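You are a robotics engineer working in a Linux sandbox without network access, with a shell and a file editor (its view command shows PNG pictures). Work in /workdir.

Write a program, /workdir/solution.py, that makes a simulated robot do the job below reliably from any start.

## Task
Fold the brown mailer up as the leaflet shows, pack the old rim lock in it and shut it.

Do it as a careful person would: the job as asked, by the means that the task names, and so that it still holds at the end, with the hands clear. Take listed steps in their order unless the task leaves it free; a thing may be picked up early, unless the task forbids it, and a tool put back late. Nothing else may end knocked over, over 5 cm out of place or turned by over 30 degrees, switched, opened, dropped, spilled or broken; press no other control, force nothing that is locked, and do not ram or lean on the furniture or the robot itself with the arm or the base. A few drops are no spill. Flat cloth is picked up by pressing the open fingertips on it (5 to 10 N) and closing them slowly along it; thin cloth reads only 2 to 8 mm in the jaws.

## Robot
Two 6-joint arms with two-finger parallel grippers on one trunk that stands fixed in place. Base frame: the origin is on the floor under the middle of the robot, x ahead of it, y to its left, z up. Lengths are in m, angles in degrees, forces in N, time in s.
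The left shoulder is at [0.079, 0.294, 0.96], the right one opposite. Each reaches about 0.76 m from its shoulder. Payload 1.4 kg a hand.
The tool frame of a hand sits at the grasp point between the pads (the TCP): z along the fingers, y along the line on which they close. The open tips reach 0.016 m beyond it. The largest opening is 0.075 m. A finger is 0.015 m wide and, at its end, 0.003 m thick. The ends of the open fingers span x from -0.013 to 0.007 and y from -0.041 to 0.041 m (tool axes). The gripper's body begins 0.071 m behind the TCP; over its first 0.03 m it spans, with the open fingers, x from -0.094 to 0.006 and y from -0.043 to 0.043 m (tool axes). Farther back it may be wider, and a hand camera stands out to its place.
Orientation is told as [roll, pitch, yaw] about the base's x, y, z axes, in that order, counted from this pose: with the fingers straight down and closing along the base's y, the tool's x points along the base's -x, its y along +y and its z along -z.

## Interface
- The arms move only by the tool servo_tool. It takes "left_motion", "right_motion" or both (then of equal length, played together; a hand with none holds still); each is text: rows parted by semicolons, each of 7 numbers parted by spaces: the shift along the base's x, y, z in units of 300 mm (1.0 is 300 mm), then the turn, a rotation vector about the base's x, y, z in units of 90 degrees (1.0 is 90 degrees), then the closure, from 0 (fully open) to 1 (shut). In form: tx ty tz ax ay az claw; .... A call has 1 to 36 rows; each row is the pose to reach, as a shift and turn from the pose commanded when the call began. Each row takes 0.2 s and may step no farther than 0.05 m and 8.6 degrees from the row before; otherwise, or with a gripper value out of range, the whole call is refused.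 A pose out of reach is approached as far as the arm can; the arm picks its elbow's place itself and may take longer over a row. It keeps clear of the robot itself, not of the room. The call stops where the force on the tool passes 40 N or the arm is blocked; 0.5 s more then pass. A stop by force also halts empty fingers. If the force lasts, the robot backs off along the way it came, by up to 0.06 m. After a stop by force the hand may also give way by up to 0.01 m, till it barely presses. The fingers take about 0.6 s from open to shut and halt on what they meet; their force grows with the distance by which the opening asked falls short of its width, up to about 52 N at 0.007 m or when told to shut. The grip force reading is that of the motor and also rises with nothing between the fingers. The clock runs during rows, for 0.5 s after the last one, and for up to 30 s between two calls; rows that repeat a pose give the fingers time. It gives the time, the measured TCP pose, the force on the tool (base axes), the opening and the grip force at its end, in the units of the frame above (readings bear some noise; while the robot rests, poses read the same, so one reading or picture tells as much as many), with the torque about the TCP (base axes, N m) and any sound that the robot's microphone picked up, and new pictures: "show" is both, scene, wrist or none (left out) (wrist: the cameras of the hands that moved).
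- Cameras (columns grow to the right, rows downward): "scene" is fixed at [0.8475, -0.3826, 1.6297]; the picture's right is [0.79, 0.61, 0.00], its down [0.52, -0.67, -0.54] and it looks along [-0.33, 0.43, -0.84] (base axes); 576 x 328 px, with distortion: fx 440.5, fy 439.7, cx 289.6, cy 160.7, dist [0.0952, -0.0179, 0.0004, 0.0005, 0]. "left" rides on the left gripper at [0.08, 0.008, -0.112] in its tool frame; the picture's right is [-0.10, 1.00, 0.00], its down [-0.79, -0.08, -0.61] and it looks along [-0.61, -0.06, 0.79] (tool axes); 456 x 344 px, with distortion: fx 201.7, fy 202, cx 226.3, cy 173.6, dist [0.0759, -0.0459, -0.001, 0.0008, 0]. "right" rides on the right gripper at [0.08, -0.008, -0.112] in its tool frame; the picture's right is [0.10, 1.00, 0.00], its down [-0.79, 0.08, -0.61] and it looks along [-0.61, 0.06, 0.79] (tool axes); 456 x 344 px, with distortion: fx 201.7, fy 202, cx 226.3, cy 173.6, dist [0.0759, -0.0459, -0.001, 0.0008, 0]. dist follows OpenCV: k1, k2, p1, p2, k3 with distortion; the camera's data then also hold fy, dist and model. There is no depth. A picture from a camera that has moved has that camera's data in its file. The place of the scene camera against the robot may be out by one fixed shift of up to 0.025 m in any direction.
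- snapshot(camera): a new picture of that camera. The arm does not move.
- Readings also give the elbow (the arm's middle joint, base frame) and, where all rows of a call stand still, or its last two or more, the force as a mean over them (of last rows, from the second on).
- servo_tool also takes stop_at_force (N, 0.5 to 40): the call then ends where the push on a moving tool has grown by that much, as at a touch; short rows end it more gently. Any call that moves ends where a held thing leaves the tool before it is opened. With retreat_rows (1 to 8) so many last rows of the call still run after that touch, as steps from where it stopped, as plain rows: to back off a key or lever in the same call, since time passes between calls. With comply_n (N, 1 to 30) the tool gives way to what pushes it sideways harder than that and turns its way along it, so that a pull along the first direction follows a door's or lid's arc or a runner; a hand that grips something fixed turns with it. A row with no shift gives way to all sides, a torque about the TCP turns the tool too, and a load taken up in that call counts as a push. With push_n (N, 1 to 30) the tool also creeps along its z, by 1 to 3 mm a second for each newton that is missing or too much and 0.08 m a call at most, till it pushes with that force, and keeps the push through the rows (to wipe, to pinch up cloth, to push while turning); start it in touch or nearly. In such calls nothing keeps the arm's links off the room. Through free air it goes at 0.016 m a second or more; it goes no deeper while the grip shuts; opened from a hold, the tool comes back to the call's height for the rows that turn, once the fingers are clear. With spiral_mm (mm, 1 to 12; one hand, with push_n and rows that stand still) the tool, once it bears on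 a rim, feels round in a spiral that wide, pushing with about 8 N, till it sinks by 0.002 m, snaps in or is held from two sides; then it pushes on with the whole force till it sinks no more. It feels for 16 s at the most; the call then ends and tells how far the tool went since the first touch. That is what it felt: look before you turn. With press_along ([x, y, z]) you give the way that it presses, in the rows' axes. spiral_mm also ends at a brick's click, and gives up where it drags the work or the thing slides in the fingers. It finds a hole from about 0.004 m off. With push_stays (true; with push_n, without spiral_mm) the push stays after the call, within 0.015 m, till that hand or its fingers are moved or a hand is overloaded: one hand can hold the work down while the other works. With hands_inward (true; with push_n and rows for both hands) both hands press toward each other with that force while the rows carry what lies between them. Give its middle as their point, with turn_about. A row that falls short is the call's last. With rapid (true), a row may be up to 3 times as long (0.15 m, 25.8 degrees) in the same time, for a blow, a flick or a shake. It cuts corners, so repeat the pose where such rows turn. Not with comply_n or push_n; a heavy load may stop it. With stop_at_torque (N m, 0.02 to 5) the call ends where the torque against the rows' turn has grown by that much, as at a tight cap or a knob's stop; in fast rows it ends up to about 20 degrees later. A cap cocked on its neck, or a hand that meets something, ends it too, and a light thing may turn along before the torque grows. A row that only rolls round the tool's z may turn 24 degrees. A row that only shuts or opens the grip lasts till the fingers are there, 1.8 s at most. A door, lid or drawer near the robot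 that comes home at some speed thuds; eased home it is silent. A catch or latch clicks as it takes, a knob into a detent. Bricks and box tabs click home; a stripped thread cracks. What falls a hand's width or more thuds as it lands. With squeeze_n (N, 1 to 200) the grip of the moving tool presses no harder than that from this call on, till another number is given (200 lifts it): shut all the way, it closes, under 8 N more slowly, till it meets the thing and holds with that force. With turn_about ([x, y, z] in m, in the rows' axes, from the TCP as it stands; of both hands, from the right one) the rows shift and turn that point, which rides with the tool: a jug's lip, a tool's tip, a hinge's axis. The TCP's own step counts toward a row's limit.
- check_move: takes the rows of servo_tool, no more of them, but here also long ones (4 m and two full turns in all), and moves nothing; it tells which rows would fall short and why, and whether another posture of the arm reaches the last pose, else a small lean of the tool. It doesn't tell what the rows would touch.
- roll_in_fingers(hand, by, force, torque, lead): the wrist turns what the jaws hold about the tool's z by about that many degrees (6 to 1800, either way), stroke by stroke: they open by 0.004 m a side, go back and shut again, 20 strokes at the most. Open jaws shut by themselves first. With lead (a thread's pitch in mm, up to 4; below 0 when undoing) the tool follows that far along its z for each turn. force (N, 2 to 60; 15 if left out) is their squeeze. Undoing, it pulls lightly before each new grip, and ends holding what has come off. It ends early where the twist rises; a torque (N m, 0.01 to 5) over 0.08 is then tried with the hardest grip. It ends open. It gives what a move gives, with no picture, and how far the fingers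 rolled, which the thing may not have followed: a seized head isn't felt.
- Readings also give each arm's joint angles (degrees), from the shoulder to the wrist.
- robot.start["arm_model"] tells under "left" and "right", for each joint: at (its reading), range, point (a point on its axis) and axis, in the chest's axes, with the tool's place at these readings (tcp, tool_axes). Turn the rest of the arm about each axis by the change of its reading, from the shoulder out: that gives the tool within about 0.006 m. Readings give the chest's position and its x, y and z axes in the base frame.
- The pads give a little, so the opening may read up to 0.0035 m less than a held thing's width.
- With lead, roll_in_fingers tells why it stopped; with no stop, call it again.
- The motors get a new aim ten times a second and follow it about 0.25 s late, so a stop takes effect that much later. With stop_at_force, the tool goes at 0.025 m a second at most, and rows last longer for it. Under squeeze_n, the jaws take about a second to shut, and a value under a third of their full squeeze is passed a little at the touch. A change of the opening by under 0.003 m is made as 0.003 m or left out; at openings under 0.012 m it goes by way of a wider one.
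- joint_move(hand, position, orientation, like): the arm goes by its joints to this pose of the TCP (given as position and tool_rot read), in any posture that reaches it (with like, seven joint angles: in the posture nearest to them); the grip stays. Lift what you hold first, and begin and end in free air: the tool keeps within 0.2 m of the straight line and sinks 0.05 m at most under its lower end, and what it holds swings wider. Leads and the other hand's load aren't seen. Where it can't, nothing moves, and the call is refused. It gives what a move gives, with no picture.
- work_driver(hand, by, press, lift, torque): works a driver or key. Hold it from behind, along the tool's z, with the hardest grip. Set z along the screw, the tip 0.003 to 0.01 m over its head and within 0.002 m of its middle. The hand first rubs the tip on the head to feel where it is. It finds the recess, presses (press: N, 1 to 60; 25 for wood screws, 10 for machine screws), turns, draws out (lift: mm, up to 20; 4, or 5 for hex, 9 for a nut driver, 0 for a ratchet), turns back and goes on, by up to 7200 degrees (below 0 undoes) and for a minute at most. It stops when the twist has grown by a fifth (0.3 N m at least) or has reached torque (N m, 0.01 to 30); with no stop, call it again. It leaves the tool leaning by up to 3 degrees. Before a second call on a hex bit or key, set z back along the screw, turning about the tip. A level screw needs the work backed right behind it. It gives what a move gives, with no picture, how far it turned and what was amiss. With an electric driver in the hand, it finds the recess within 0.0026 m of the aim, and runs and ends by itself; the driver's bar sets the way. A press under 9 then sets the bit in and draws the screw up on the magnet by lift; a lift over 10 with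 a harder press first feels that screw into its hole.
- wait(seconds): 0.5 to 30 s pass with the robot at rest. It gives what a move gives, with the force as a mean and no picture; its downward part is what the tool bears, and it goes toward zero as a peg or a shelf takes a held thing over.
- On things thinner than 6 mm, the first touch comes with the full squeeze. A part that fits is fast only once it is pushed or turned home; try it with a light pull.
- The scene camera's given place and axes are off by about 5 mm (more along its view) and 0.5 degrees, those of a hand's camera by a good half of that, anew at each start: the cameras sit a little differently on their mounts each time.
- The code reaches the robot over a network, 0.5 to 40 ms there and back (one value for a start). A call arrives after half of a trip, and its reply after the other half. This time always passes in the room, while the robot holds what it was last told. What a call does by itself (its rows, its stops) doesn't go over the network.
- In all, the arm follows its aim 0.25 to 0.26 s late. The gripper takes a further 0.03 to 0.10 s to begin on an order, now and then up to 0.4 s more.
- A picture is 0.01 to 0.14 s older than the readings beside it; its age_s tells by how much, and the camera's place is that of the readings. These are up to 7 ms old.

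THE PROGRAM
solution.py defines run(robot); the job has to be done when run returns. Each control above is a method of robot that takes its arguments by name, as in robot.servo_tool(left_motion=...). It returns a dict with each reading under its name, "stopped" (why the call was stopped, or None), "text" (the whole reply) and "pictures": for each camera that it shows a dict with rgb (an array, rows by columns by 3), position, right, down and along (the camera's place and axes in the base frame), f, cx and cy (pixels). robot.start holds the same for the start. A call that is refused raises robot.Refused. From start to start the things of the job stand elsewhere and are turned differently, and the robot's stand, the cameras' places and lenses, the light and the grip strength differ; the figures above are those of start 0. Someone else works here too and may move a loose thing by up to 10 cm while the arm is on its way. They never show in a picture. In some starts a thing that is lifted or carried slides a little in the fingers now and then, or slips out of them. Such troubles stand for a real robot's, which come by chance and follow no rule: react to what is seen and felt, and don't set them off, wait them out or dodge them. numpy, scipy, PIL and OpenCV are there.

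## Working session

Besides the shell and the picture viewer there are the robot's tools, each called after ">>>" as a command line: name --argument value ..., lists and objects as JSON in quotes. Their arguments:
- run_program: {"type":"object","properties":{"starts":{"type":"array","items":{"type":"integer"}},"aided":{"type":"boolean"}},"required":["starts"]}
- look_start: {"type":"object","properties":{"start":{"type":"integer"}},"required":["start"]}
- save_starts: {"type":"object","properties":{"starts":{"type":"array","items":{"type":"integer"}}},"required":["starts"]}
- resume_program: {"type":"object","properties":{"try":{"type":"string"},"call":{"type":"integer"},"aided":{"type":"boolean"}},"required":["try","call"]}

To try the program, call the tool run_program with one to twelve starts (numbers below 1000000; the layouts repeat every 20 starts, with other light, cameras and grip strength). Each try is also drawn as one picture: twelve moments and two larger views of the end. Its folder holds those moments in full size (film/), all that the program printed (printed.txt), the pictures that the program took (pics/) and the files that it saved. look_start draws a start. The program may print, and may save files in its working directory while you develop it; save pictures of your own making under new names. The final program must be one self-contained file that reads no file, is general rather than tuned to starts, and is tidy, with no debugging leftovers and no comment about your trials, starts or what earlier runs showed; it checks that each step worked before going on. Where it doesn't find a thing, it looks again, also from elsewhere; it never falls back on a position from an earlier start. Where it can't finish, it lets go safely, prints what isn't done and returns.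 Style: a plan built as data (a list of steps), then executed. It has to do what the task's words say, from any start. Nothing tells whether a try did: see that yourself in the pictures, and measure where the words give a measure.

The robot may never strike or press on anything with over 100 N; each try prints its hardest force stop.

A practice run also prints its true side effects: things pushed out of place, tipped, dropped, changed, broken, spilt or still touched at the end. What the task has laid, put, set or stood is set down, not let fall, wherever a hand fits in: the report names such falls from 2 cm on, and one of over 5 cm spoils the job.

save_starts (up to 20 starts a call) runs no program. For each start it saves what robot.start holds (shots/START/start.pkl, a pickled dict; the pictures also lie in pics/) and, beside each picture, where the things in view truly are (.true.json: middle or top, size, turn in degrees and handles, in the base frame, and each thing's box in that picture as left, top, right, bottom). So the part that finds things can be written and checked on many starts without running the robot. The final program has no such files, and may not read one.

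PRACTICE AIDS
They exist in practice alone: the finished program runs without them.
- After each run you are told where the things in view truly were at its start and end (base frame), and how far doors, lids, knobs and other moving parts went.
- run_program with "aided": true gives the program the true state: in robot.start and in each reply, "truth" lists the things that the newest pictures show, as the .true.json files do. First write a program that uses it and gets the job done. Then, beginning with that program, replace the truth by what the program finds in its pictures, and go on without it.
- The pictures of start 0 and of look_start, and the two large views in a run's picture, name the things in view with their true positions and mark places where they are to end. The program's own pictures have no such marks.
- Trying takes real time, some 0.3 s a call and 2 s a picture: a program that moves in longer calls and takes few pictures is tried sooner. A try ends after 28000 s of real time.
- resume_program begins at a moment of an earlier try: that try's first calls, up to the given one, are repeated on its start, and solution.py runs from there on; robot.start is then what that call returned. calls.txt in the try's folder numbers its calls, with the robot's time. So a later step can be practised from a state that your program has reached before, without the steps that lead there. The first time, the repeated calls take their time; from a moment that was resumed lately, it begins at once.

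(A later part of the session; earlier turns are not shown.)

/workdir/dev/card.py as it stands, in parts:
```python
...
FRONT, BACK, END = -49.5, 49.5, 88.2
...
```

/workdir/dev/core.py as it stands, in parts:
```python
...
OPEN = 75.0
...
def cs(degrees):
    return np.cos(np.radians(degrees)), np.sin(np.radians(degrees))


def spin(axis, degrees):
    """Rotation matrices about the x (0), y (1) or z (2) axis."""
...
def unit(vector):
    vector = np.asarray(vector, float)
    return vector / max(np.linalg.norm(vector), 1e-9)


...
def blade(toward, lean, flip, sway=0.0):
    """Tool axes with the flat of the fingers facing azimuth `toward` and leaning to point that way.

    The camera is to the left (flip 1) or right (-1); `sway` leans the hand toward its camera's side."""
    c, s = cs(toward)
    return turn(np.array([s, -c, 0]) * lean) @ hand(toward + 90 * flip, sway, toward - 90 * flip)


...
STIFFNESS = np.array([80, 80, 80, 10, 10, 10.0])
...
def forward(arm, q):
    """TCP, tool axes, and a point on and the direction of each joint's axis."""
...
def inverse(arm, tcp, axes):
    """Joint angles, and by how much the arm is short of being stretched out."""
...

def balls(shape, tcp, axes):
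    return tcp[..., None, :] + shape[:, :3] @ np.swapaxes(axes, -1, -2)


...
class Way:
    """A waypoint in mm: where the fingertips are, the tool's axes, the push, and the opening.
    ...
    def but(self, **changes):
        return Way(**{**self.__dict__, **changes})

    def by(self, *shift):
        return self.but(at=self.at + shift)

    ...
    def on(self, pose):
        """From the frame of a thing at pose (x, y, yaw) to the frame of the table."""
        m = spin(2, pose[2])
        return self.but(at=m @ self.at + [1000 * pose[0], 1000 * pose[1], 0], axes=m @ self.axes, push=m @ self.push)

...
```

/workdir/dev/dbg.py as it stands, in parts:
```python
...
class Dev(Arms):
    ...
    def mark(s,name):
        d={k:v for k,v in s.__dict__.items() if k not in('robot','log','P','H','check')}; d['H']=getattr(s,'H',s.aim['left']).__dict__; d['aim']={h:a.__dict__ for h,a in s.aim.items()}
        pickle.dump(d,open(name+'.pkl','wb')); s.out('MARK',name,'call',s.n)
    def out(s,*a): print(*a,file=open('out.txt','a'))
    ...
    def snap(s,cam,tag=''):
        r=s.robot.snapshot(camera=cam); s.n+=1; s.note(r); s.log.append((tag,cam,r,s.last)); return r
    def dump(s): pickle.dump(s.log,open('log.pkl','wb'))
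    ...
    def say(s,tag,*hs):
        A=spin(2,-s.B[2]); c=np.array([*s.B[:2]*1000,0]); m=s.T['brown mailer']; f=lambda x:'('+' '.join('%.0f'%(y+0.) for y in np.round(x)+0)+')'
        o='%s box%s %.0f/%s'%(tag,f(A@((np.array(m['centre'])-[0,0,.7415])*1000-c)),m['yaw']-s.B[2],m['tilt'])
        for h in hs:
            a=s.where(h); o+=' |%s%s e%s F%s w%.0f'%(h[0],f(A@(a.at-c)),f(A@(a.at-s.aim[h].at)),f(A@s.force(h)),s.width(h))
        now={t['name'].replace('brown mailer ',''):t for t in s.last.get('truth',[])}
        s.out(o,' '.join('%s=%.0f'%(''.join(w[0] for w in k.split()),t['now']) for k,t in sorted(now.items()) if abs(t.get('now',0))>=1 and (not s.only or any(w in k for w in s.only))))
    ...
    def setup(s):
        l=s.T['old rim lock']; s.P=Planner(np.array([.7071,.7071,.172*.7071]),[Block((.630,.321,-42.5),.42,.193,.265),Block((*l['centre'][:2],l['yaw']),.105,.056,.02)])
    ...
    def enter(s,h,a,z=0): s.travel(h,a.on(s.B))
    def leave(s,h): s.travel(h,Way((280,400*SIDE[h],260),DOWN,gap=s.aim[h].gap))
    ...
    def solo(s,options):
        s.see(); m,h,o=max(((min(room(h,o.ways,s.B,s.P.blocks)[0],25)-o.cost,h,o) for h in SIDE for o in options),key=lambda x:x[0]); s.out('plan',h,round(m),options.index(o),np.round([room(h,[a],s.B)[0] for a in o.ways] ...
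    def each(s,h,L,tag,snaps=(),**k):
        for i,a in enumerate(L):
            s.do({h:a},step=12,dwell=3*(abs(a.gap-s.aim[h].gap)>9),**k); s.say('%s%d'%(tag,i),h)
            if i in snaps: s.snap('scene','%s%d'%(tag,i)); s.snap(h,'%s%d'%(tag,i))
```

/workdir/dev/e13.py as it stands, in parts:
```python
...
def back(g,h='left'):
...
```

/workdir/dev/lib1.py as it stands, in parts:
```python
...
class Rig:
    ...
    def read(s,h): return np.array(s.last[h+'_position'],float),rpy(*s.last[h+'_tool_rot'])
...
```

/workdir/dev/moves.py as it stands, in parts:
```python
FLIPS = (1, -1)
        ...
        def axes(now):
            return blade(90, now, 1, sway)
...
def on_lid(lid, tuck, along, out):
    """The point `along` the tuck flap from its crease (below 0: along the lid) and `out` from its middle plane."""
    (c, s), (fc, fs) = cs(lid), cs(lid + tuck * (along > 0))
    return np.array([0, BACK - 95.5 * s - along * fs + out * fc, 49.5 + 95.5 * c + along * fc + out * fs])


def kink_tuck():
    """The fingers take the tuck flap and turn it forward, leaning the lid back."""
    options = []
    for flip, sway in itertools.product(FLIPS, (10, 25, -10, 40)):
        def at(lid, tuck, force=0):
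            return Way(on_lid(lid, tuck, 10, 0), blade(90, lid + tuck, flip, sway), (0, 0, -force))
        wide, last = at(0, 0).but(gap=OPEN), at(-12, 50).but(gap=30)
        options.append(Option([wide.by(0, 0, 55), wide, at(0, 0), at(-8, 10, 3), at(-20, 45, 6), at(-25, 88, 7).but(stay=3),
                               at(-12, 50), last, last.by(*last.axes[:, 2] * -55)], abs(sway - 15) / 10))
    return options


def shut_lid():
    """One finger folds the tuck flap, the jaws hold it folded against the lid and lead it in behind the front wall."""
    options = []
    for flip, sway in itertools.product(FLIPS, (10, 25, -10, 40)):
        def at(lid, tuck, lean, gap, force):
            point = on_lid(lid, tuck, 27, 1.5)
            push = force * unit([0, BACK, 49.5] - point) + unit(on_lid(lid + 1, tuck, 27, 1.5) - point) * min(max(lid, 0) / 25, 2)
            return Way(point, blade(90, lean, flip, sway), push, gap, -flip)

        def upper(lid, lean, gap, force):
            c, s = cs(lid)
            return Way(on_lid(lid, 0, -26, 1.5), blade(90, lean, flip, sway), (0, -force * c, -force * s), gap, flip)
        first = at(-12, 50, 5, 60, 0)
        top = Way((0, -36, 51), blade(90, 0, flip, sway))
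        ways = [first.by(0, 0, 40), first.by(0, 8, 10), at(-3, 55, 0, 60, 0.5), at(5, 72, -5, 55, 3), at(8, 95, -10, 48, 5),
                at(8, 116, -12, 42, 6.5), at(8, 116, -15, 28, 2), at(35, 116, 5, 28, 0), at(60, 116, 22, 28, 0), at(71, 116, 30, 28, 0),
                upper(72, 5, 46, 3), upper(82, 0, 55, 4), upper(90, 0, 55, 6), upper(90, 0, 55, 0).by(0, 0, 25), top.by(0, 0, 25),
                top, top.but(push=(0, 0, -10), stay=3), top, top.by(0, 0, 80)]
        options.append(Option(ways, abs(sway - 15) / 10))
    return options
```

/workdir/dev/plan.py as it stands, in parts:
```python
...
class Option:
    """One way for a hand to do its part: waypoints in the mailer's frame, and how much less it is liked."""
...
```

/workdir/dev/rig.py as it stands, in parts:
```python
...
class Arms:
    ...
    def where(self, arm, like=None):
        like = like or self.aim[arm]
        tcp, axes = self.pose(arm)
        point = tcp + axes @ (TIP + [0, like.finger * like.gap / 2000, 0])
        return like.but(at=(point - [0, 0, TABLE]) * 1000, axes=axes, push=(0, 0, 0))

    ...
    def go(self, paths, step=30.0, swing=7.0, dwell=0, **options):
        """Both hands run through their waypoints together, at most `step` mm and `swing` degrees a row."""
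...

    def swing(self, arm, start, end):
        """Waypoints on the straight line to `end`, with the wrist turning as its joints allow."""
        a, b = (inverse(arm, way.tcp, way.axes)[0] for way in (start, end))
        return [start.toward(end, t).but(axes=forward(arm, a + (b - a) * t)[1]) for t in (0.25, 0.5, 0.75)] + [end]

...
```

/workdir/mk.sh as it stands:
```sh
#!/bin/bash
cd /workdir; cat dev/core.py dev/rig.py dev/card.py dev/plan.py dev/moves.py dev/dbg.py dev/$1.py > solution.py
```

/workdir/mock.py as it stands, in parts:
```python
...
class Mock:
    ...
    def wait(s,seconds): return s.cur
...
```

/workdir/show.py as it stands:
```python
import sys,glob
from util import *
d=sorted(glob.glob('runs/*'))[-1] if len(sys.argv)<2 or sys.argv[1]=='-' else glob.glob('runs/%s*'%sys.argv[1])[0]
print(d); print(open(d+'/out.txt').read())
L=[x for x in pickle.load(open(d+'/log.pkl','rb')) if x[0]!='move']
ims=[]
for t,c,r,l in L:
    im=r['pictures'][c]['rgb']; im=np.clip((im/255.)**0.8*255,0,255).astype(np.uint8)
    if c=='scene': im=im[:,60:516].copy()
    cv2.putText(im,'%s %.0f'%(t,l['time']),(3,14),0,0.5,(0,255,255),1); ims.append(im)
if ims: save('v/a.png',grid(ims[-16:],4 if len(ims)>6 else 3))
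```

View /workdir/v/a.png

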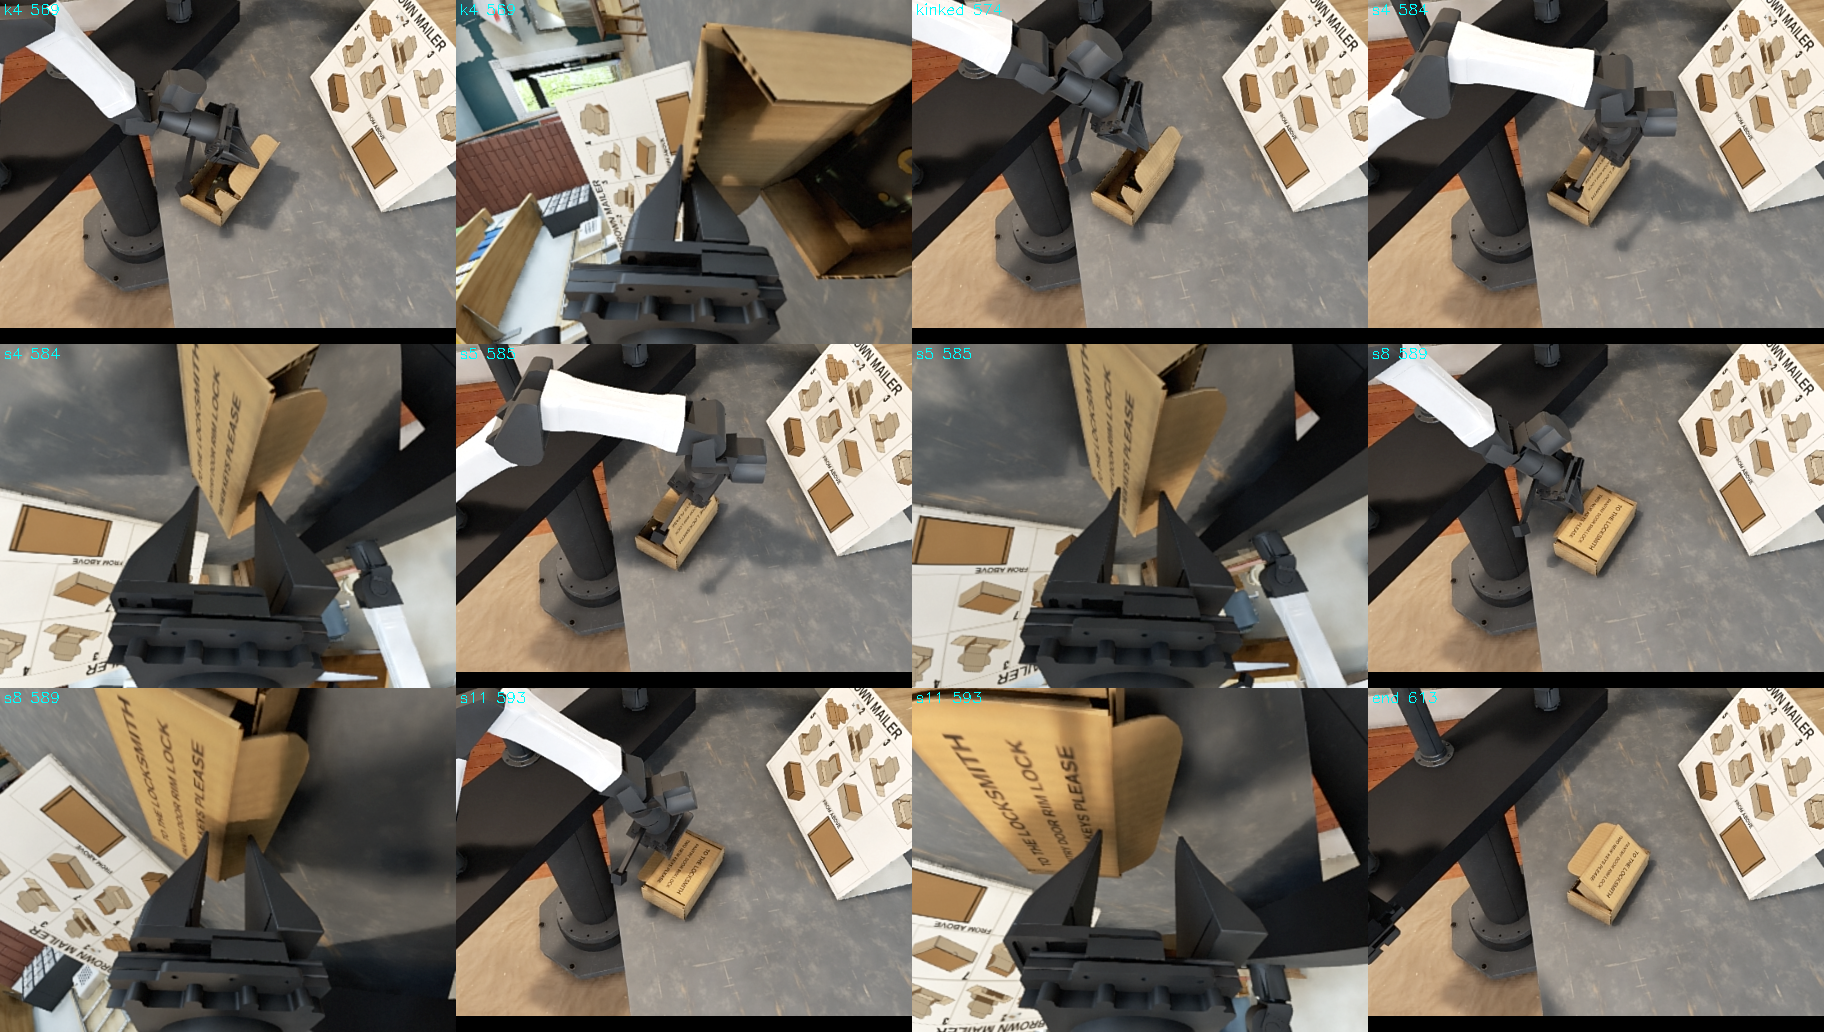

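```bash
cd /workdir; python - <<'E'
s=open('dev/moves.py').read()
a=s.index('def kink_tuck')
s=s[:a]+'''def kink_tuck():
    """The fingers take the tuck flap and turn it forward, leaning the lid back."""
    options = []
    for flip, sway in itertools.product(FLIPS, (10, 25, -10, 40)):
        def at(lid, tuck, force=0):
            return Way(on_lid(lid, tuck, 10, 0), blade(90, lid + tuck, flip, sway), (0, 0, -force))
        wide, last = at(0, 0).but(gap=OPEN), at(-10, 66).but(gap=30)
        options.append(Option([wide.by(0, 0, 55), wide, at(0, 0), at(-10, 8, 3), at(-25, 45, 5), at(-38, 85, 4.5),
                               at(-46, 116, 4.5).but(stay=3), at(-25, 90, 3), at(-8, 66), last, last.by(*last.axes[:, 2] * -50)],
                              abs(sway - 15) / 10))
    return options


def shut_lid():
    """One finger folds the tuck flap, the jaws hold it folded against the lid and lead it in behind the front wall."""
    options = []
    for flip, sway in itertools.product(FLIPS, (10, 25, -10, 40)):
        def at(lid, tuck, lean, gap, force):
            point = on_lid(lid, tuck, 30, 1.5)
            push = force * unit([0, BACK, 49.5] - point) + unit(on_lid(lid + 1, tuck, 30, 1.5) - point) * min(max(lid, 0) / 30, 1.5)
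            return Way(point, blade(90, lean, flip, sway), push, gap, -flip)

        def upper(lid, lean, gap, force):
            c, s = cs(lid)
            return Way(on_lid(lid, 0, -28, 1.5), blade(90, lean, flip, sway), (0, -force * c, -force * s), gap, flip)
        first = at(-10, 66, 5, 60, 0)
        top = Way((0, -28, 51), blade(90, 0, flip, sway))
        ways = [first.by(0, 0, 35), first.by(0, 5, 8), at(8, 70, 0, 60, 0), at(22, 84, 0, 55, 1.5), at(24, 102, -3, 48, 3),
                at(22, 120, -5, 42, 4.5), at(22, 120, -5, 28, 2), at(42, 120, 12, 28, 1.5), at(58, 120, 26, 28, 1.5), at(70, 118, 32, 28, 1.5),
                upper(72, 5, 46, 3), upper(82, 0, 55, 4), upper(90, 0, 55, 6), upper(90, 0, 55, 0).by(0, 0, 25), top.by(0, 0, 25),
                top, top.but(push=(0, 0, -10), stay=3), top, top.by(0, 0, 80)]
        options.append(Option(ways, abs(sway - 15) / 10))
    return options
'''
open('dev/moves.py','w').write(s)
E
cat > dev/e26.py <<'E'
def run(robot):
    g=Dev(robot,'/workdir/runs/056_start3/w1.pkl'); g.setup(); g.P.blocks=g.P.blocks[:1]; g.only=('tuck','lid ')
    g.only=type('O',(),{'__iter__':lambda s:iter(['tuck','lid']),'__len__':lambda s:2})() if 0 else ('lid','tuck')
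    try:
        h,L=g.solo(kink_tuck()); g.enter(h,L[0]); g.each(h,L[1:],'k',(),squeeze_n=200); g.mark('kink')
        h2,L=g.solo(shut_lid())
        if h2!=h: g.leave(h)
        h=h2; g.enter(h,L[0]); g.each(h,L[1:],'s',(5,8,11)); g.leave(h); g.wait(5); g.say('end'); g.snap('scene','end'); g.mark('end')
    except Trouble as e: g.out(e,g.last['text'][:100])
    finally: g.dump()
E
sed -i '3d' dev/e26.py; sed -i "s/g.only=('tuck','lid ')/g.only=('lid','tuck')/" dev/e26.py; ./mk.sh e26; time python mock.py 3 runs/056_start3/w1.pkl
```

```text
plan left 15 1 [ 16  64  64  25 147  92  55  46  48  54  30]
plan left 24 1 [ 27  43  81 108 108 103 101 117  67  49 112 120 116 126 139 132 127 132
 t=605
real	0m1.269s
user	0m0.971s
sys	0m0.223s
```

>>> resume_program --try "056_start3" --call 241 --aided true

```text
start 3: the program ran to its end; ended at 614 s after 39 calls; force stops 0; side effects: lock mailer lid is still touched; lock mailer flap is still touched; picture: runs/058_start3/film.png
truly, at the start (base frame, m): brown mailer middle [0.392, -0.008, 0.741], turned -16.0 degrees; old rim lock middle [0.588, -0.172, 0.75], turned 35.0 degrees; brown mailer inside top [0.393, -0.004, 0.743], turned -16.0 degrees; brown mailer front wall middle [0.373, -0.078, 0.741], turned to 0.0 degrees (shut 90.0, open 0.0); brown mailer left back ear middle [0.31, 0.09, 0.741], turned to 0.0 degrees (shut 90.0, open 0.0); brown mailer left inner wall middle [0.232, 0.037, 0.741], turned to 0.0 degrees (shut 90.0, open 0.0); brown mailer left wall top middle [0.258, 0.03, 0.741], turned to -0.0 degrees (shut 90.0, open 0.0); brown mailer left outer wall middle [0.284, 0.023, 0.741], turned to -0.0 degrees (shut 90.0, open 0.0); brown mailer left front ear middle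 [0.271, -0.048, 0.741], turned to -0.0 degrees (shut 90.0, open 0.0); brown mailer right front ear middle [0.475, -0.106, 0.741], turned to -0.0 degrees (shut 90.0, open 0.0); brown mailer left lid wing middle [0.341, 0.159, 0.741], turned to 0.0 degrees (shut 90.0, open 0.0); brown mailer back wall middle [0.412, 0.063, 0.741], turned to -0.0 degrees (shut 90.0, open 0.0); brown mailer lid middle [0.432, 0.132, 0.741], turned to -0.0 degrees (shut 90.0, open 0.0); brown mailer right outer wall middle [0.501, -0.038, 0.741], turned to -0.0 degrees (shut 90.0, open 0.0); brown mailer right wall top middle [0.527, -0.045, 0.741], turned to 0.0 degrees (shut 90.0, open 0.0); brown mailer tuck flap middle [0.45, 0.198, 0.741], turned to -0.0 degrees (shut 90.0, open 0.0)
truly, at the end (base frame, m): brown mailer middle [0.217, 0.397, 0.867], turned 1.0 degrees; old rim lock middle [0.24, 0.375, 0.851], turned -179.0 degrees; brown mailer inside top [0.218, 0.399, 0.871], turned 1.0 degrees; brown mailer tuck flap middle [0.281, 0.395, 0.997], turned to 172.0 degrees (shut 90.0, open 0.0); brown mailer lid middle [0.269, 0.4, 0.973], turned to -35.9 degrees (shut 90.0, open 0.0); brown mailer left lid wing middle [0.2, 0.382, 1.007], turned to 91.7 degrees (shut 90.0, open 0.0); brown mailer right lid wing middle [0.338, 0.383, 0.939], turned to 90.0 degrees (shut 90.0, open 0.0); brown mailer back wall middle [0.239, 0.418, 0.914], turned to 87.9 degrees (shut 90.0, open 0.0); brown mailer left wall top middle [0.156, 0.364, 0.937], turned to 91.7 degrees (shut 90.0, open 0.0); brown mailer right wall top middle [0.309, 0.366, 0.861], turned to 90.7 degrees (shut 90.0, open 0.0); brown mailer left inner wall middle [0.152, 0.38, 0.92], turned to 87.5 degrees (shut 90.0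, open 0.0); brown mailer left outer wall middle [0.145, 0.38, 0.923], turned to 89.4 degrees (shut 90.0, open 0.0); brown mailer right outer wall middle [0.304, 0.382, 0.844], turned to 89.4 degrees (shut 90.0, open 0.0); brown mailer front wall middle [0.21, 0.345, 0.853], turned to 90.2 degrees (shut 90.0, open 0.0); mailer leaflet middle [0.633, 0.319, 0.873], turned -43.0 degrees
truly, parts that move: brown mailer front wall turns from 90 (shut) to 0 (open) degrees: 0 at the start, 0 to 91.5 on the way, 90.2 at the end; brown mailer left back ear turns from 90 (shut) to 0 (open) degrees: 0 at the start, 0 to 0 on the way, 0 at the end; brown mailer left inner wall turns from 90 (shut) to 0 (open) degrees: 0 at the start, 0 to 87.5 on the way, 87.5 at the end; brown mailer left wall top turns from 90 (shut) to 0 (open) degrees: -0 at the start, -0 to 91.8 on the way, 91.7 at the end; brown mailer left outer wall turns from 90 (shut) to 0 (open) degrees: -0 at the start, -0 to 89.4 on the way, 89.4 at the end; brown mailer left front ear turns from 90 (shut) to 0 (open) degrees: -0 at the start, -0 to 89.4 on the way, 89.4 at the end; brown mailer right front ear turns from 90 (shut) to 0 (open) degrees: -0 at the start, -0 to 89.4 on the way, 89.4 at the end; brown mailer left lid wing turns from 90 (shut) to 0 (open) degrees: 0 at the start, 0 to 91.8 on the way, 91.7 at the end
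```

```bash
cd /workdir; python show.py | grep -v '^plan' | sed 's/llw=9. //;s/rlw=9.//;s/bw=9[01] //'
```

```text
runs/058_start3
k0 box(0 0 -1) 0/0 |l(2 47 152) e(2 -3 -3) F(-1 0 1) w75 l=-9 
k1 box(1 0 -1) 0/0 |l(2 49 153) e(2 -1 -2) F(-1 0 2) w2 l=-1 
k2 box(1 0 -1) 0/0 |l(1 62 151) e(1 -5 -2) F(-1 0 -1) w2 l=-8  tf=4
k3 box(1 0 -1) 0/0 |l(1 78 147) e(1 -8 2) F(1 2 -7) w2 l=-18  tf=36
k4 box(0 0 5) -1/6 |l(2 100 135) e(2 -1 4) F(0 2 -6) w2 l=-26  tf=79
k5 box(0 0 10) -1/12 |l(2 110 125) e(2 1 6) F(0 0 -5) w2 l=-26  tf=110
k6 box(0 -2 -1) -1/0 |l(2 81 142) e(2 0 1) F(-1 -1 -2) w2 l=-24  tf=90
k7 box(0 -2 -1) -1/0 |l(2 55 152) e(2 1 2) F(0 0 0) w2 l=-9  tf=68
k8 box(0 -2 -1) -1/0 |l(1 57 148) e(1 -1 -1) F(0 0 -1) w30 l=-9  tf=61
k9 box(0 -2 -1) -1/0 |l(-21 20 175) e(0 0 1) F(0 0 0) w30 l=-9  tf=61
MARK kink call 252
 124]
s0 box(0 0 -1) 0/0 |l(-1 47 167) e(-1 0 -2) F(-1 0 2) w60 l=-9  tf=61
s1 box(0 0 -1) 0/0 |l(1 11 156) e(1 4 4) F(0 -1 -1) w60 l=8  tf=68
s2 box(0 0 -1) 0/0 |l(1 -13 135) e(1 3 4) F(0 0 -2) w56 l=23  tf=84
s3 box(0 0 -1) 0/0 |l(0 -12 125) e(0 2 5) F(0 1 -4) w48 l=24  tf=102
s4 box(0 0 -1) 0/0 |l(0 -2 114) e(0 4 -1) F(0 2 -3) w42 l=15  tf=126
s5 box(0 -3 -1) 1/0 |l(3 4 113) e(3 10 -2) F(-1 -1 0) w26 l=13  tf=142
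s6 box(0 -3 -1) 2/0 |l(4 -12 100) e(4 13 8) F(0 -1 -2) w27 l=27  tf=142
s7 box(0 -3 -1) 2/0 |l(4 -20 87) e(4 14 17) F(1 1 -5) w27 l=38  tf=143
s8 box(0 -3 -1) 2/0 |l(6 -22 70) e(6 15 18) F(2 2 -6) w27 l=50  tf=147
s9 box(2 -18 -1) 1/0 |l(7 0 85) e(7 14 13) F(0 -2 -5) w44 l=40  tf=128
s10 box(2 -18 -1) 1/0 |l(7 -2 77) e(7 15 16) F(1 -1 -8) w55 l=51  tf=116
s11 box(2 -18 -1) 1/0 |l(7 -9 64) e(7 9 13) F(0 0 -8) w56 l=71  tf=110
s12 box(2 -18 -1) 1/0 |l(4 -11 82) e(4 7 6) F(0 -1 -1) w55 l=57  tf=95
s13 box(22 -19 -1) 0/0 |l(24 8 122) e(24 36 46) F(1 -1 -9) w5 l=15  tf=172
s14 box(22 -7 30) 0/39 |l(25 29 107) e(25 57 56) F(1 -4 -9) w5 l=62  tf=172
s15 box(21 -9 44) 2/65 |l(23 24 87) e(23 52 36) F(0 -3 -14) w5 l=87  tf=172
s16 box(21 -9 44) 2/65 |l(23 25 90) e(23 53 39) F(-1 -5 -5) w5 l=87  tf=172
s17 box(1 -69 2) 1/2 |l(7 -27 130) e(7 1 -1) F(-2 0 1) w5 l=6  tf=172
end box(-416 -183 125) 91/48 l=-36  tf=172
MARK end call 280
```

```bash
cd /workdir; python - <<'E'
s=open('dev/moves.py').read()
a=s.index('        def at(lid, tuck, lean, gap, force):')
s=s[:a]+'''        def at(lid, tuck, lean, force):
            point = on_lid(lid, tuck, 30, 1.5)
            push = force * unit([0, BACK, 49.5] - point) + unit(on_lid(lid + 1, tuck, 30, 1.5) - point) * min(max(lid, 0) / 15, 1.5)
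            return Way(point, blade(90, lean, flip, sway), push, 33, -flip)

        def upper(lid, lean, gap, force):
            c, s = cs(lid)
            return Way(on_lid(lid, 0, -28, 1.5), blade(90, lean, flip, sway), (0, -force * c, -force * s), gap, flip)
        first = at(-9, 61, 5, 0).but(gap=50)
        top = Way((0, -28, 51), blade(90, 0, flip, sway))
        ways = [first.by(0, 0, 35), first.by(0, 5, 8), at(8, 68, 0, 0).but(gap=42), at(22, 84, 0, 2), at(22, 102, -3, 4),
                at(22, 118, -5, 4.5), at(42, 118, 12, 3), at(58, 118, 26, 2), at(70, 117, 34, 2),
                upper(72, 5, 46, 3), upper(82, 0, 55, 4), upper(90, 0, 55, 6), upper(90, 0, 55, 0).by(0, 0, 25), upper(90, 0, 55, 0).by(0, 0, 80)]
        options.append(Option(ways, abs(sway - 15) / 10))
    return options
'''
open('dev/moves.py','w').write(s)
E
cat > dev/e26.py <<'E'
def run(robot):
    g=Dev(robot,'/workdir/runs/058_start3/kink.pkl'); g.setup(); g.P.blocks=g.P.blocks[:1]; g.only=('lid','tuck')
    try:
        h,L=g.solo(shut_lid())
        g.enter(h,L[0]); g.each(h,L[1:9],'s',(4,7)); g.mark('in'); g.each(h,L[9:],'t',(0,2)); g.wait(5); g.say('end'); g.snap('scene','end'); g.snap(h,'end'); g.mark('end')
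    except Trouble as e: g.out(e,g.last['text'][:100])
    finally: g.dump()
E
./mk.sh e26; time python mock.py 3 runs/058_start3/kink.pkl
```

```text
plan left 24 1 [ 34  50  84 111 108 102 117  67  44 111 118 115 125 130]
 t=594
real	0m0.824s
user	0m0.831s
sys	0m0.148s
```

>>> resume_program --try "058_start3" --call 252 --aided true

```text
start 3: the program ran to its end; ended at 602 s after 25 calls; force stops 0; side effects: lock mailer flap is still touched; picture: runs/059_start3/film.png
truly, at the start (base frame, m): brown mailer middle [0.392, -0.008, 0.741], turned -16.0 degrees; old rim lock middle [0.588, -0.172, 0.75], turned 35.0 degrees; brown mailer inside top [0.393, -0.004, 0.743], turned -16.0 degrees; brown mailer front wall middle [0.373, -0.078, 0.741], turned to 0.0 degrees (shut 90.0, open 0.0); brown mailer left back ear middle [0.31, 0.09, 0.741], turned to 0.0 degrees (shut 90.0, open 0.0); brown mailer left inner wall middle [0.232, 0.037, 0.741], turned to 0.0 degrees (shut 90.0, open 0.0); brown mailer left wall top middle [0.258, 0.03, 0.741], turned to -0.0 degrees (shut 90.0, open 0.0); brown mailer left outer wall middle [0.284, 0.023, 0.741], turned to -0.0 degrees (shut 90.0, open 0.0); brown mailer left front ear middle [0.271, -0.048, 0.741], turned to -0.0 degrees (shut 90.0, open 0.0); brown mailer right front ear middle [0.475, -0.106, 0.741], turned to -0.0 degrees (shut 90.0, open 0.0); brown mailer left lid wing middle [0.341, 0.159, 0.741], turned to 0.0 degrees (shut 90.0, open 0.0); brown mailer back wall middle [0.412, 0.063, 0.741], turned to -0.0 degrees (shut 90.0, open 0.0); brown mailer lid middle [0.432, 0.132, 0.741], turned to -0.0 degrees (shut 90.0, open 0.0); brown mailer right outer wall middle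 [0.501, -0.038, 0.741], turned to -0.0 degrees (shut 90.0, open 0.0); brown mailer right wall top middle [0.527, -0.045, 0.741], turned to 0.0 degrees (shut 90.0, open 0.0); brown mailer tuck flap middle [0.45, 0.198, 0.741], turned to -0.0 degrees (shut 90.0, open 0.0)
truly, at the end (base frame, m): brown mailer middle [0.34, -0.018, 0.741], turned -88.0 degrees; old rim lock middle [0.353, -0.018, 0.753], turned 100.0 degrees; brown mailer inside top [0.344, -0.018, 0.743], turned -88.0 degrees; brown mailer tuck flap middle [0.35, -0.018, 0.885], turned to 72.1 degrees (shut 90.0, open 0.0); brown mailer lid middle [0.379, -0.017, 0.836], turned to 11.6 degrees (shut 90.0, open 0.0); brown mailer left lid wing middle [0.359, 0.059, 0.834], turned to 91.8 degrees (shut 90.0, open 0.0); brown mailer right lid wing middle [0.366, -0.094, 0.834], turned to 90.1 degrees (shut 90.0, open 0.0); brown mailer back wall middle [0.389, -0.016, 0.766], turned to 90.0 degrees (shut 90.0, open 0.0); brown mailer left wall top middle [0.336, 0.067, 0.789], turned to 91.8 degrees (shut 90.0, open 0.0); brown mailer right wall top middle [0.343, -0.103, 0.789], turned to 90.6 degrees (shut 90.0, open 0.0); brown mailer front wall middle [0.29, -0.02, 0.765], turned to 90.4 degrees (shut 90.0, open 0.0); brown mailer left inner wall middle [0.336, 0.063, 0.766], turned to 87.4 degrees (shut 90.0, open 0.0); brown mailer left outer wall middle [0.336, 0.07, 0.766], turned to 89.4 degrees (shut 90.0, open 0.0); brown mailer right outer wall middle [0.343, -0.107, 0.766], turned to 89.4 degrees (shut 90.0, open 0.0); mailer leaflet middle [0.633, 0.319, 0.873], turned -43.0 degrees
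truly, parts that move: brown mailer front wall turns from 90 (shut) to 0 (open) degrees: 0 at the start, 0 to 90.5 on the way, 90.4 at the end; brown mailer left back ear turns from 90 (shut) to 0 (open) degrees: 0 at the start, 0 to 89.4 on the way, 89.4 at the end; brown mailer left inner wall turns from 90 (shut) to 0 (open) degrees: 0 at the start, 0 to 87.4 on the way, 87.4 at the end; brown mailer left wall top turns from 90 (shut) to 0 (open) degrees: -0 at the start, -0 to 91.8 on the way, 91.8 at the end; brown mailer left outer wall turns from 90 (shut) to 0 (open) degrees: -0 at the start, -0 to 89.4 on the way, 89.4 at the end; brown mailer left front ear turns from 90 (shut) to 0 (open) degrees: -0 at the start, -0 to 89.4 on the way, 89.4 at the end; brown mailer right front ear turns from 90 (shut) to 0 (open) degrees: -0 at the start, -0 to 89.4 on the way, 89.4 at the end; brown mailer left lid wing turns from 90 (shut) to 0 (open) degrees: 0 at the start, 0 to 91.8 on the way, 91.8 at the end
```

```bash
cd /workdir; python show.py | grep -v '^plan' | sed 's/llw=9. //;s/rlw=9.//;s/bw=9[01] //'
```

```text
runs/059_start3
s0 box(0 0 -1) 0/0 |l(0 45 165) e(0 -1 -6) F(-1 -1 3) w50 l=-10  tf=67
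s1 box(0 0 -1) 0/0 |l(2 8 156) e(2 0 3) F(-1 -1 0) w42 l=7  tf=72
s2 box(0 0 -1) 0/0 |l(2 -16 133) e(2 0 2) F(0 0 -2) w32 l=22  tf=88
s3 box(0 0 -1) 0/0 |l(0 -11 123) e(0 1 0) F(0 1 -3) w32 l=23  tf=108
s4 box(0 0 -1) 0/0 |l(-1 -8 115) e(-1 -2 -1) F(-1 2 -3) w32 l=23  tf=121
s5 box(0 0 -1) 0/0 |l(2 -13 101) e(2 13 8) F(1 1 -4) w32 l=26  tf=133
s6 box(0 0 -1) 0/0 |l(4 -15 89) e(4 20 19) F(1 0 -5) w33 l=30  tf=134
s7 box(0 0 -1) 0/0 |l(5 -16 75) e(5 22 23) F(2 1 -6) w33 l=38  tf=135
MARK in call 265
t0 box(1 -53 -1) 2/0 |l(0 -11 76) e(0 3 5) F(0 -1 -4) w46 l=12  tf=110
t1 box(1 -53 -1) 2/0 |l(0 -9 76) e(0 8 15) F(2 0 -9) w55 l=10  tf=83
t2 box(1 -53 0) 2/1 |l(0 -9 75) e(0 9 24) F(4 2 -15) w55 l=12  tf=83
t3 box(-1 -60 -1) 2/0 |l(-3 -16 79) e(-3 2 3) F(1 0 -1) w55 l=12  tf=76
t4 box(-1 -60 -1) 2/0 |l(-4 -18 130) e(-4 0 -1) F(0 0 0) w55 l=12  tf=72
end box(-1 -60 -1) 2/0 l=12  tf=72
MARK end call 277
```

View /workdir/v/a.png

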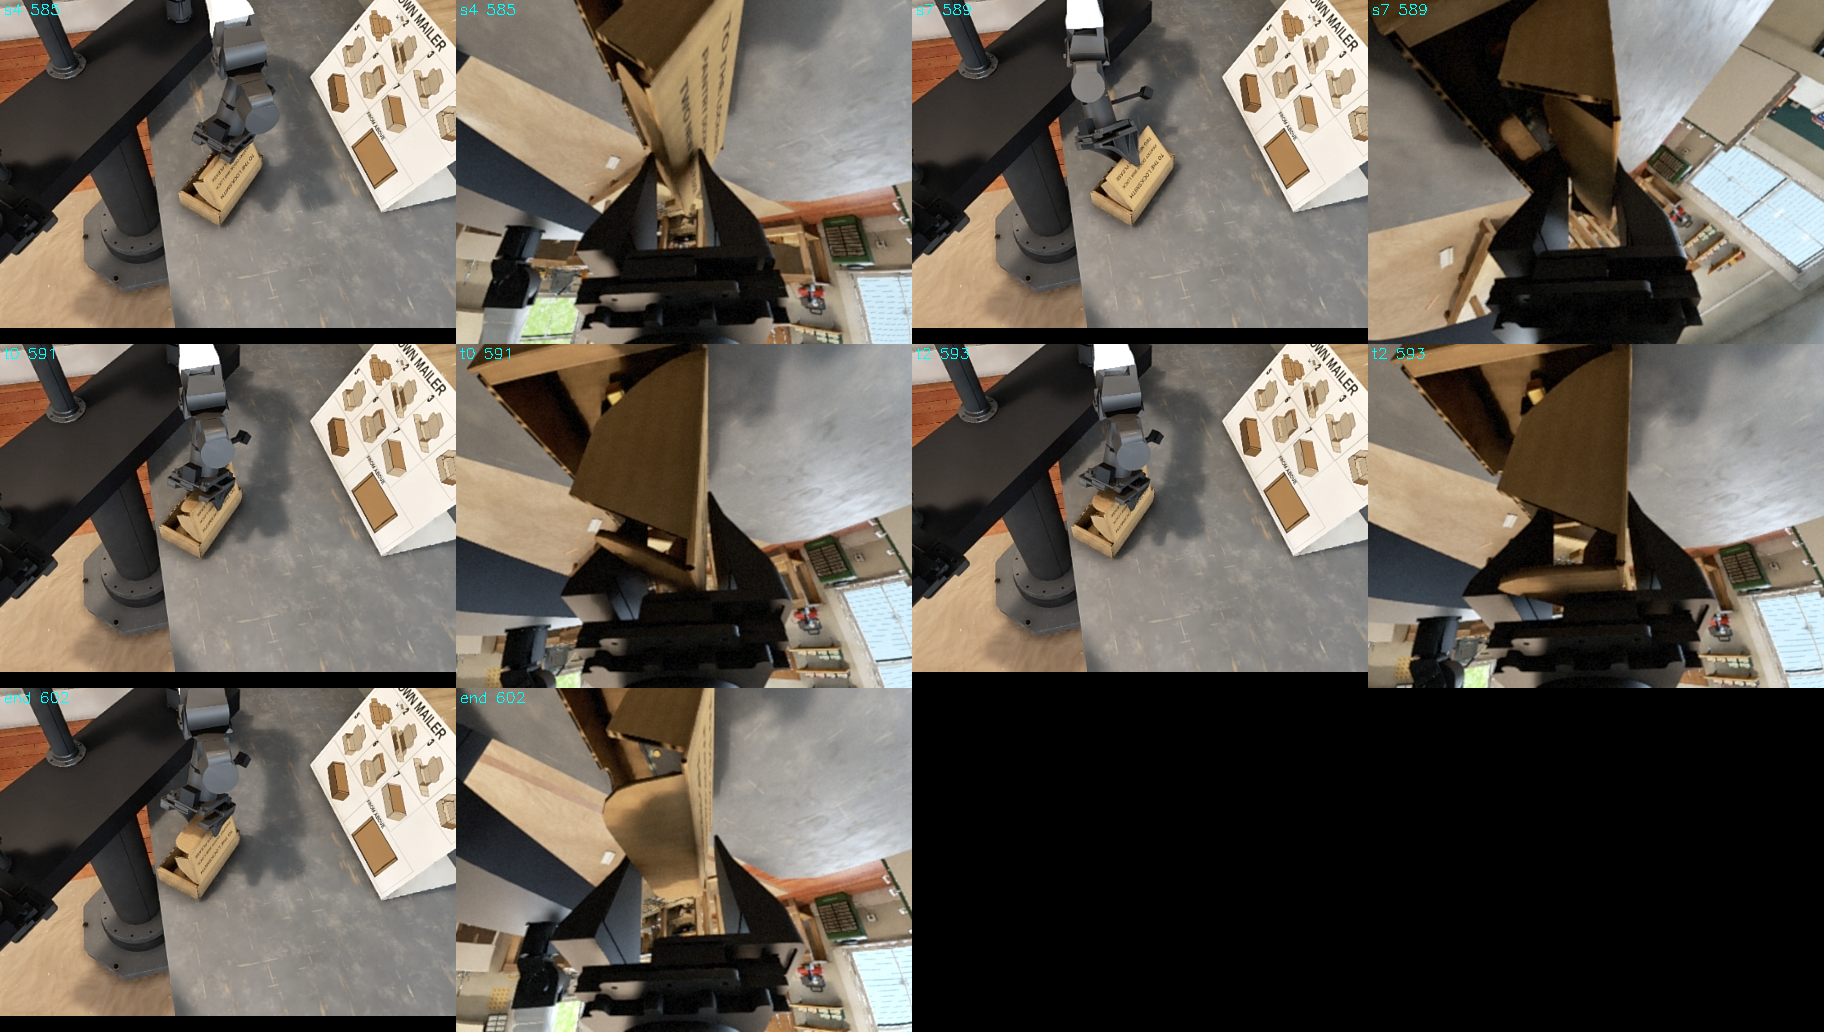

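```bash
cd /workdir; python - <<'E'
s=open('dev/core.py').read()
s=s.replace('''def balls(shape''','''def give(arm, way):
    """How many mm the fingertips give for each newton, as a matrix."""
    _, _, origins, axes = forward(arm, inverse(arm, way.tcp, way.axes)[0])
    levers = np.cross(axes, way.point - origins)
    return 1000 * levers.T @ (levers / STIFFNESS[:, None])


def balls(shape''',1)
open('dev/core.py','w').write(s)
s=open('dev/rig.py').read()
s=s.replace('''    def swing(self''','''    def track(self, arm, ways, most=6.0, within=2.5, **options):
        """Brings the fingertips to each waypoint in turn, pushing up to `most` newtons harder to get there."""
        extra = np.zeros(3)
        for way in ways:
            for _ in range(4):
                self.go({arm: way.but(push=way.push + extra)}, **options)
                miss = way.at - self.where(arm).at
                self.note_track(arm, extra)
                if np.linalg.norm(miss) < within:
                    break
                extra = extra + 0.8 * np.linalg.solve(give(arm, way) + np.eye(3), miss)
                extra *= min(1, most / np.linalg.norm(extra))
            if np.linalg.norm(miss) > 8:
                return False
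        return True

    def swing(self''',1)
open('dev/rig.py','w').write(s)
s=open('dev/dbg.py').read()
s+='''    def note_track(s,h,x): s.say('  x%s'%(spin(2,-s.B[2])@x).round(1),h)
'''
open('dev/dbg.py','w').write(s)
s=open('dev/moves.py').read()
s=s.replace("at(22, 118, -5, 4.5), at(42, 118, 12, 3), at(58, 118, 26, 2), at(70, 117, 34, 2),","*(at(lid, 117, lid - 30, 3.5 - lid / 50) for lid in (24, 32, 40, 50, 60, 70)),")
s=s.replace("min(max(lid, 0) / 15, 1.5)","min(max(lid, 0) / 12, 2.2)")
open('dev/moves.py','w').write(s)
E
cat > dev/e26.py <<'E'
def run(robot):
    g=Dev(robot,'/workdir/runs/058_start3/kink.pkl'); g.setup(); g.P.blocks=g.P.blocks[:1]; g.only=('lid','tuck')
    try:
        h,L=g.solo(shut_lid())
        g.enter(h,L[0]); g.each(h,L[1:5],'s'); ok=g.track(h,[a.on(g.B) for a in L[5:11]],step=12); g.snap(h,'in'); g.snap('scene','in'); g.mark('in')
        if ok or g.mock: g.each(h,L[11:],'t',(0,2)); g.wait(5); g.say('end'); g.snap('scene','end'); g.snap(h,'end'); g.mark('end')
    except Trouble as e: g.out(e,g.last['text'][:100])
    finally: g.dump()
E
./mk.sh e26; time python mock.py 3 runs/058_start3/kink.pkl
```

```text
plan left 24 1 [ 34  50  83 110 106  96 137 124  86  55  31 111 118 115 125 130]
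 t=602
real	0m1.411s
user	0m0.976s
sys	0m0.203s
```

>>> resume_program --try "058_start3" --call 252 --aided true

```text
start 3: the program ran to its end; ended at 614 s after 39 calls; force stops 0; side effects: none; picture: runs/060_start3/film.png
truly, at the start (base frame, m): brown mailer middle [0.392, -0.008, 0.741], turned -16.0 degrees; old rim lock middle [0.588, -0.172, 0.75], turned 35.0 degrees; brown mailer inside top [0.393, -0.004, 0.743], turned -16.0 degrees; brown mailer front wall middle [0.373, -0.078, 0.741], turned to 0.0 degrees (shut 90.0, open 0.0); brown mailer left back ear middle [0.31, 0.09, 0.741], turned to 0.0 degrees (shut 90.0, open 0.0); brown mailer left inner wall middle [0.232, 0.037, 0.741], turned to 0.0 degrees (shut 90.0, open 0.0); brown mailer left wall top middle [0.258, 0.03, 0.741], turned to -0.0 degrees (shut 90.0, open 0.0); brown mailer left outer wall middle [0.284, 0.023, 0.741], turned to -0.0 degrees (shut 90.0, open 0.0); brown mailer left front ear middle [0.271, -0.048, 0.741], turned to -0.0 degrees (shut 90.0, open 0.0); brown mailer right front ear middle [0.475, -0.106, 0.741], turned to -0.0 degrees (shut 90.0, open 0.0); brown mailer left lid wing middle [0.341, 0.159, 0.741], turned to 0.0 degrees (shut 90.0, open 0.0); brown mailer back wall middle [0.412, 0.063, 0.741], turned to -0.0 degrees (shut 90.0, open 0.0); brown mailer lid middle [0.432, 0.132, 0.741], turned to -0.0 degrees (shut 90.0, open 0.0); brown mailer right outer wall middle [0.501, -0.038, 0.741], turned to -0.0 degrees (shut 90.0, open 0.0); brown mailer right wall top middle [0.527, -0.045, 0.741], turned to 0.0 degrees (shut 90.0, open 0.0); brown mailer tuck flap middle [0.45, 0.198, 0.741], turned to -0.0 degrees (shut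 90.0, open 0.0)
truly, at the end (base frame, m): brown mailer inside top [0.403, -0.017, 0.743], turned -90.0 degrees; brown mailer lid middle [0.399, -0.017, 0.787], turned to 91.3 degrees (shut 90.0, open 0.0); brown mailer front wall middle [0.349, -0.017, 0.765], turned to 89.1 degrees (shut 90.0, open 0.0); brown mailer tuck flap middle [0.352, -0.017, 0.764], turned to 88.1 degrees (shut 90.0, open 0.0); brown mailer left wall top middle [0.399, 0.068, 0.789], turned to 91.8 degrees (shut 90.0, open 0.0); brown mailer right wall top middle [0.399, -0.102, 0.789], turned to 90.6 degrees (shut 90.0, open 0.0); brown mailer left lid wing middle [0.4, 0.059, 0.77], turned to 91.8 degrees (shut 90.0, open 0.0); brown mailer left front ear middle [0.371, 0.068, 0.764], turned to 89.4 degrees (shut 90.0, open 0.0); brown mailer right lid wing middle [0.399, -0.094, 0.77], turned to 90.1 degrees (shut 90.0, open 0.0); brown mailer left inner wall middle [0.399, 0.064, 0.766], turned to 87.4 degrees (shut 90.0, open 0.0); brown mailer back wall middle [0.448, -0.017, 0.766], turned to 91.4 degrees (shut 90.0, open 0.0); brown mailer left outer wall middle [0.399, 0.071, 0.766], turned to 89.4 degrees (shut 90.0, open 0.0); brown mailer right inner wall middle [0.399, -0.099, 0.766], turned to 88.5 degrees (shut 90.0, open 0.0); brown mailer right outer wall middle [0.399, -0.106, 0.766], turned to 89.4 degrees (shut 90.0, open 0.0); mailer leaflet middle [0.633, 0.319, 0.873], turned -43.0 degrees
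truly, parts that move: brown mailer front wall turns from 90 (shut) to 0 (open) degrees: 0 at the start, 0 to 90.5 on the way, 89.1 at the end; brown mailer left back ear turns from 90 (shut) to 0 (open) degrees: 0 at the start, 0 to 0 on the way, 0 at the end; brown mailer left inner wall turns from 90 (shut) to 0 (open) degrees: 0 at the start, 0 to 87.4 on the way, 87.4 at the end; brown mailer left wall top turns from 90 (shut) to 0 (open) degrees: -0 at the start, -0 to 91.8 on the way, 91.8 at the end; brown mailer left outer wall turns from 90 (shut) to 0 (open) degrees: -0 at the start, -0 to 89.4 on the way, 89.4 at the end; brown mailer left front ear turns from 90 (shut) to 0 (open) degrees: -0 at the start, -0 to 89.4 on the way, 89.4 at the end; brown mailer right front ear turns from 90 (shut) to 0 (open) degrees: -0 at the start, -0 to 89.4 on the way, 89.4 at the end; brown mailer left lid wing turns from 90 (shut) to 0 (open) degrees: 0 at the start, 0 to 91.8 on the way, 91.8 at the end
```

```bash
cd /workdir; python show.py | grep -v '^plan' | sed 's/llw=9. //;s/rlw=9.//;s/bw=9[01] //'
```

```text
runs/060_start3
s0 box(0 0 -1) 0/0 |l(1 46 166) e(1 -1 -6) F(-1 -1 3) w50 l=-8  tf=62
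s1 box(0 0 -1) 0/0 |l(2 8 155) e(2 0 3) F(0 -1 0) w42 l=9  tf=68
s2 box(0 0 -1) 0/0 |l(2 -18 132) e(2 -3 0) F(0 0 -3) w32 l=25  tf=85
s3 box(0 0 -1) 0/0 |l(0 -15 122) e(0 -3 0) F(0 2 -5) w32 l=26  tf=103
  x[0. 0. 0.] box(0 0 -1) 0/0 |l(0 -18 116) e(0 -9 2) F(0 2 -4) w32 l=30  tf=108
  x[ 0.1  0.8 -0.4] box(0 0 -1) 0/0 |l(-1 -17 116) e(-1 -7 1) F(1 2 -5) w32 l=30  tf=109
  x[ 0.2  1.5 -0.8] box(0 0 -1) 0/0 |l(-1 -15 113) e(-1 -6 -1) F(0 3 -5) w32 l=30  tf=116
  x[ 0.1  2.  -0.7] box(0 0 -1) 0/0 |l(-1 -14 112) e(-1 -5 -2) F(0 3 -4) w32 l=30  tf=118
  x[ 0.1  2.5 -0.4] box(0 0 -1) 0/0 |l(0 -7 108) e(0 11 3) F(0 2 -4) w32 l=23  tf=131
  x[ 0.4  1.5 -0.6] box(0 0 -1) 0/0 |l(1 -8 108) e(1 9 2) F(0 1 -3) w32 l=23  tf=131
  x[ 0.4  0.7 -0.7] box(0 0 -1) 0/0 |l(2 -10 107) e(2 8 2) F(0 0 -2) w32 l=23  tf=131
  x[ 0.3 -0.1 -0.7] box(0 0 -1) 0/0 |l(2 -11 107) e(2 7 1) F(-1 -1 -2) w32 l=24  tf=131
  x[ 0.1 -0.7 -0.6] box(0 0 -1) 0/0 |l(2 -18 99) e(2 7 4) F(0 0 -5) w32 l=31  tf=130
  x[ 0.  -1.3 -0.9] box(0 0 -1) 0/0 |l(2 -20 98) e(2 5 3) F(-1 -1 -3) w33 l=32  tf=130
  x[-0.1 -1.8 -1. ] box(0 0 -1) 0/0 |l(2 -20 98) e(2 5 2) F(-1 -2 -2) w33 l=32  tf=130
  x[-0.3 -2.1 -1.1] box(0 0 -1) 0/0 |l(2 -21 97) e(2 4 2) F(-1 -2 -2) w33 l=34  tf=129
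  x[-0.5 -2.4 -1.1] box(0 0 -1) 0/0 |l(3 -31 84) e(3 1 2) F(-1 -1 -4) w33 l=46  tf=128
  x[-0.7 -2.4 -1.4] box(0 -1 -1) 0/0 |l(2 -31 84) e(2 1 2) F(-2 -2 -3) w33 l=46  tf=128
  x[-0.8 -2.4 -1.5] box(0 -1 -1) 0/0 |l(2 -31 83) e(2 1 1) F(-2 -2 -3) w33 l=47  tf=127
  x[-0.8 -2.4 -1.5] box(0 -1 -1) 0/0 |l(1 -38 68) e(1 -2 0) F(-1 -1 -4) w33 l=60  tf=126
  x[-0.8 -2.4 -1.5] box(0 -1 -1) 0/0 |l(-1 -40 50) e(-1 -2 -3) F(-2 -1 -2) w33 l=73  tf=124
  x[-0.9 -2.3 -1.2] box(0 -1 -1) 0/0 |l(-1 -40 50) e(-1 -2 -3) F(-2 -1 -2) w33 l=73  tf=124
  x[-0.9 -2.2 -1. ] box(0 -1 -1) 0/0 |l(0 -41 49) e(0 -2 -3) F(-2 -1 -2) w33 l=73  tf=124
  x[-1.  -2.1 -0.6] box(0 -1 -1) 0/0 |l(0 -41 50) e(0 -2 -3) F(-2 -1 -2) w33 l=74  tf=124
MARK in call 279
t0 box(-2 -1 -1) 0/0 |l(-3 -17 68) e(-3 -3 -4) F(0 -1 -1) w46 l=77  tf=100
t1 box(-2 -1 -1) 0/0 |l(-4 -16 59) e(-4 2 -1) F(1 -1 -4) w55 l=84  tf=95
t2 box(-2 -1 -1) 0/0 |l(-3 -17 50) e(-3 1 -1) F(0 0 -6) w55 l=91  tf=88
t3 box(-2 -1 -1) 0/0 |l(-2 -18 77) e(-2 0 1) F(0 0 -1) w55 l=91  tf=88
t4 box(-2 -1 -1) 0/0 |l(-2 -19 129) e(-2 -1 -2) F(0 0 1) w55 l=91  tf=88
end box(-2 -1 -1) 0/0 l=91  tf=88
MARK end call 291
```

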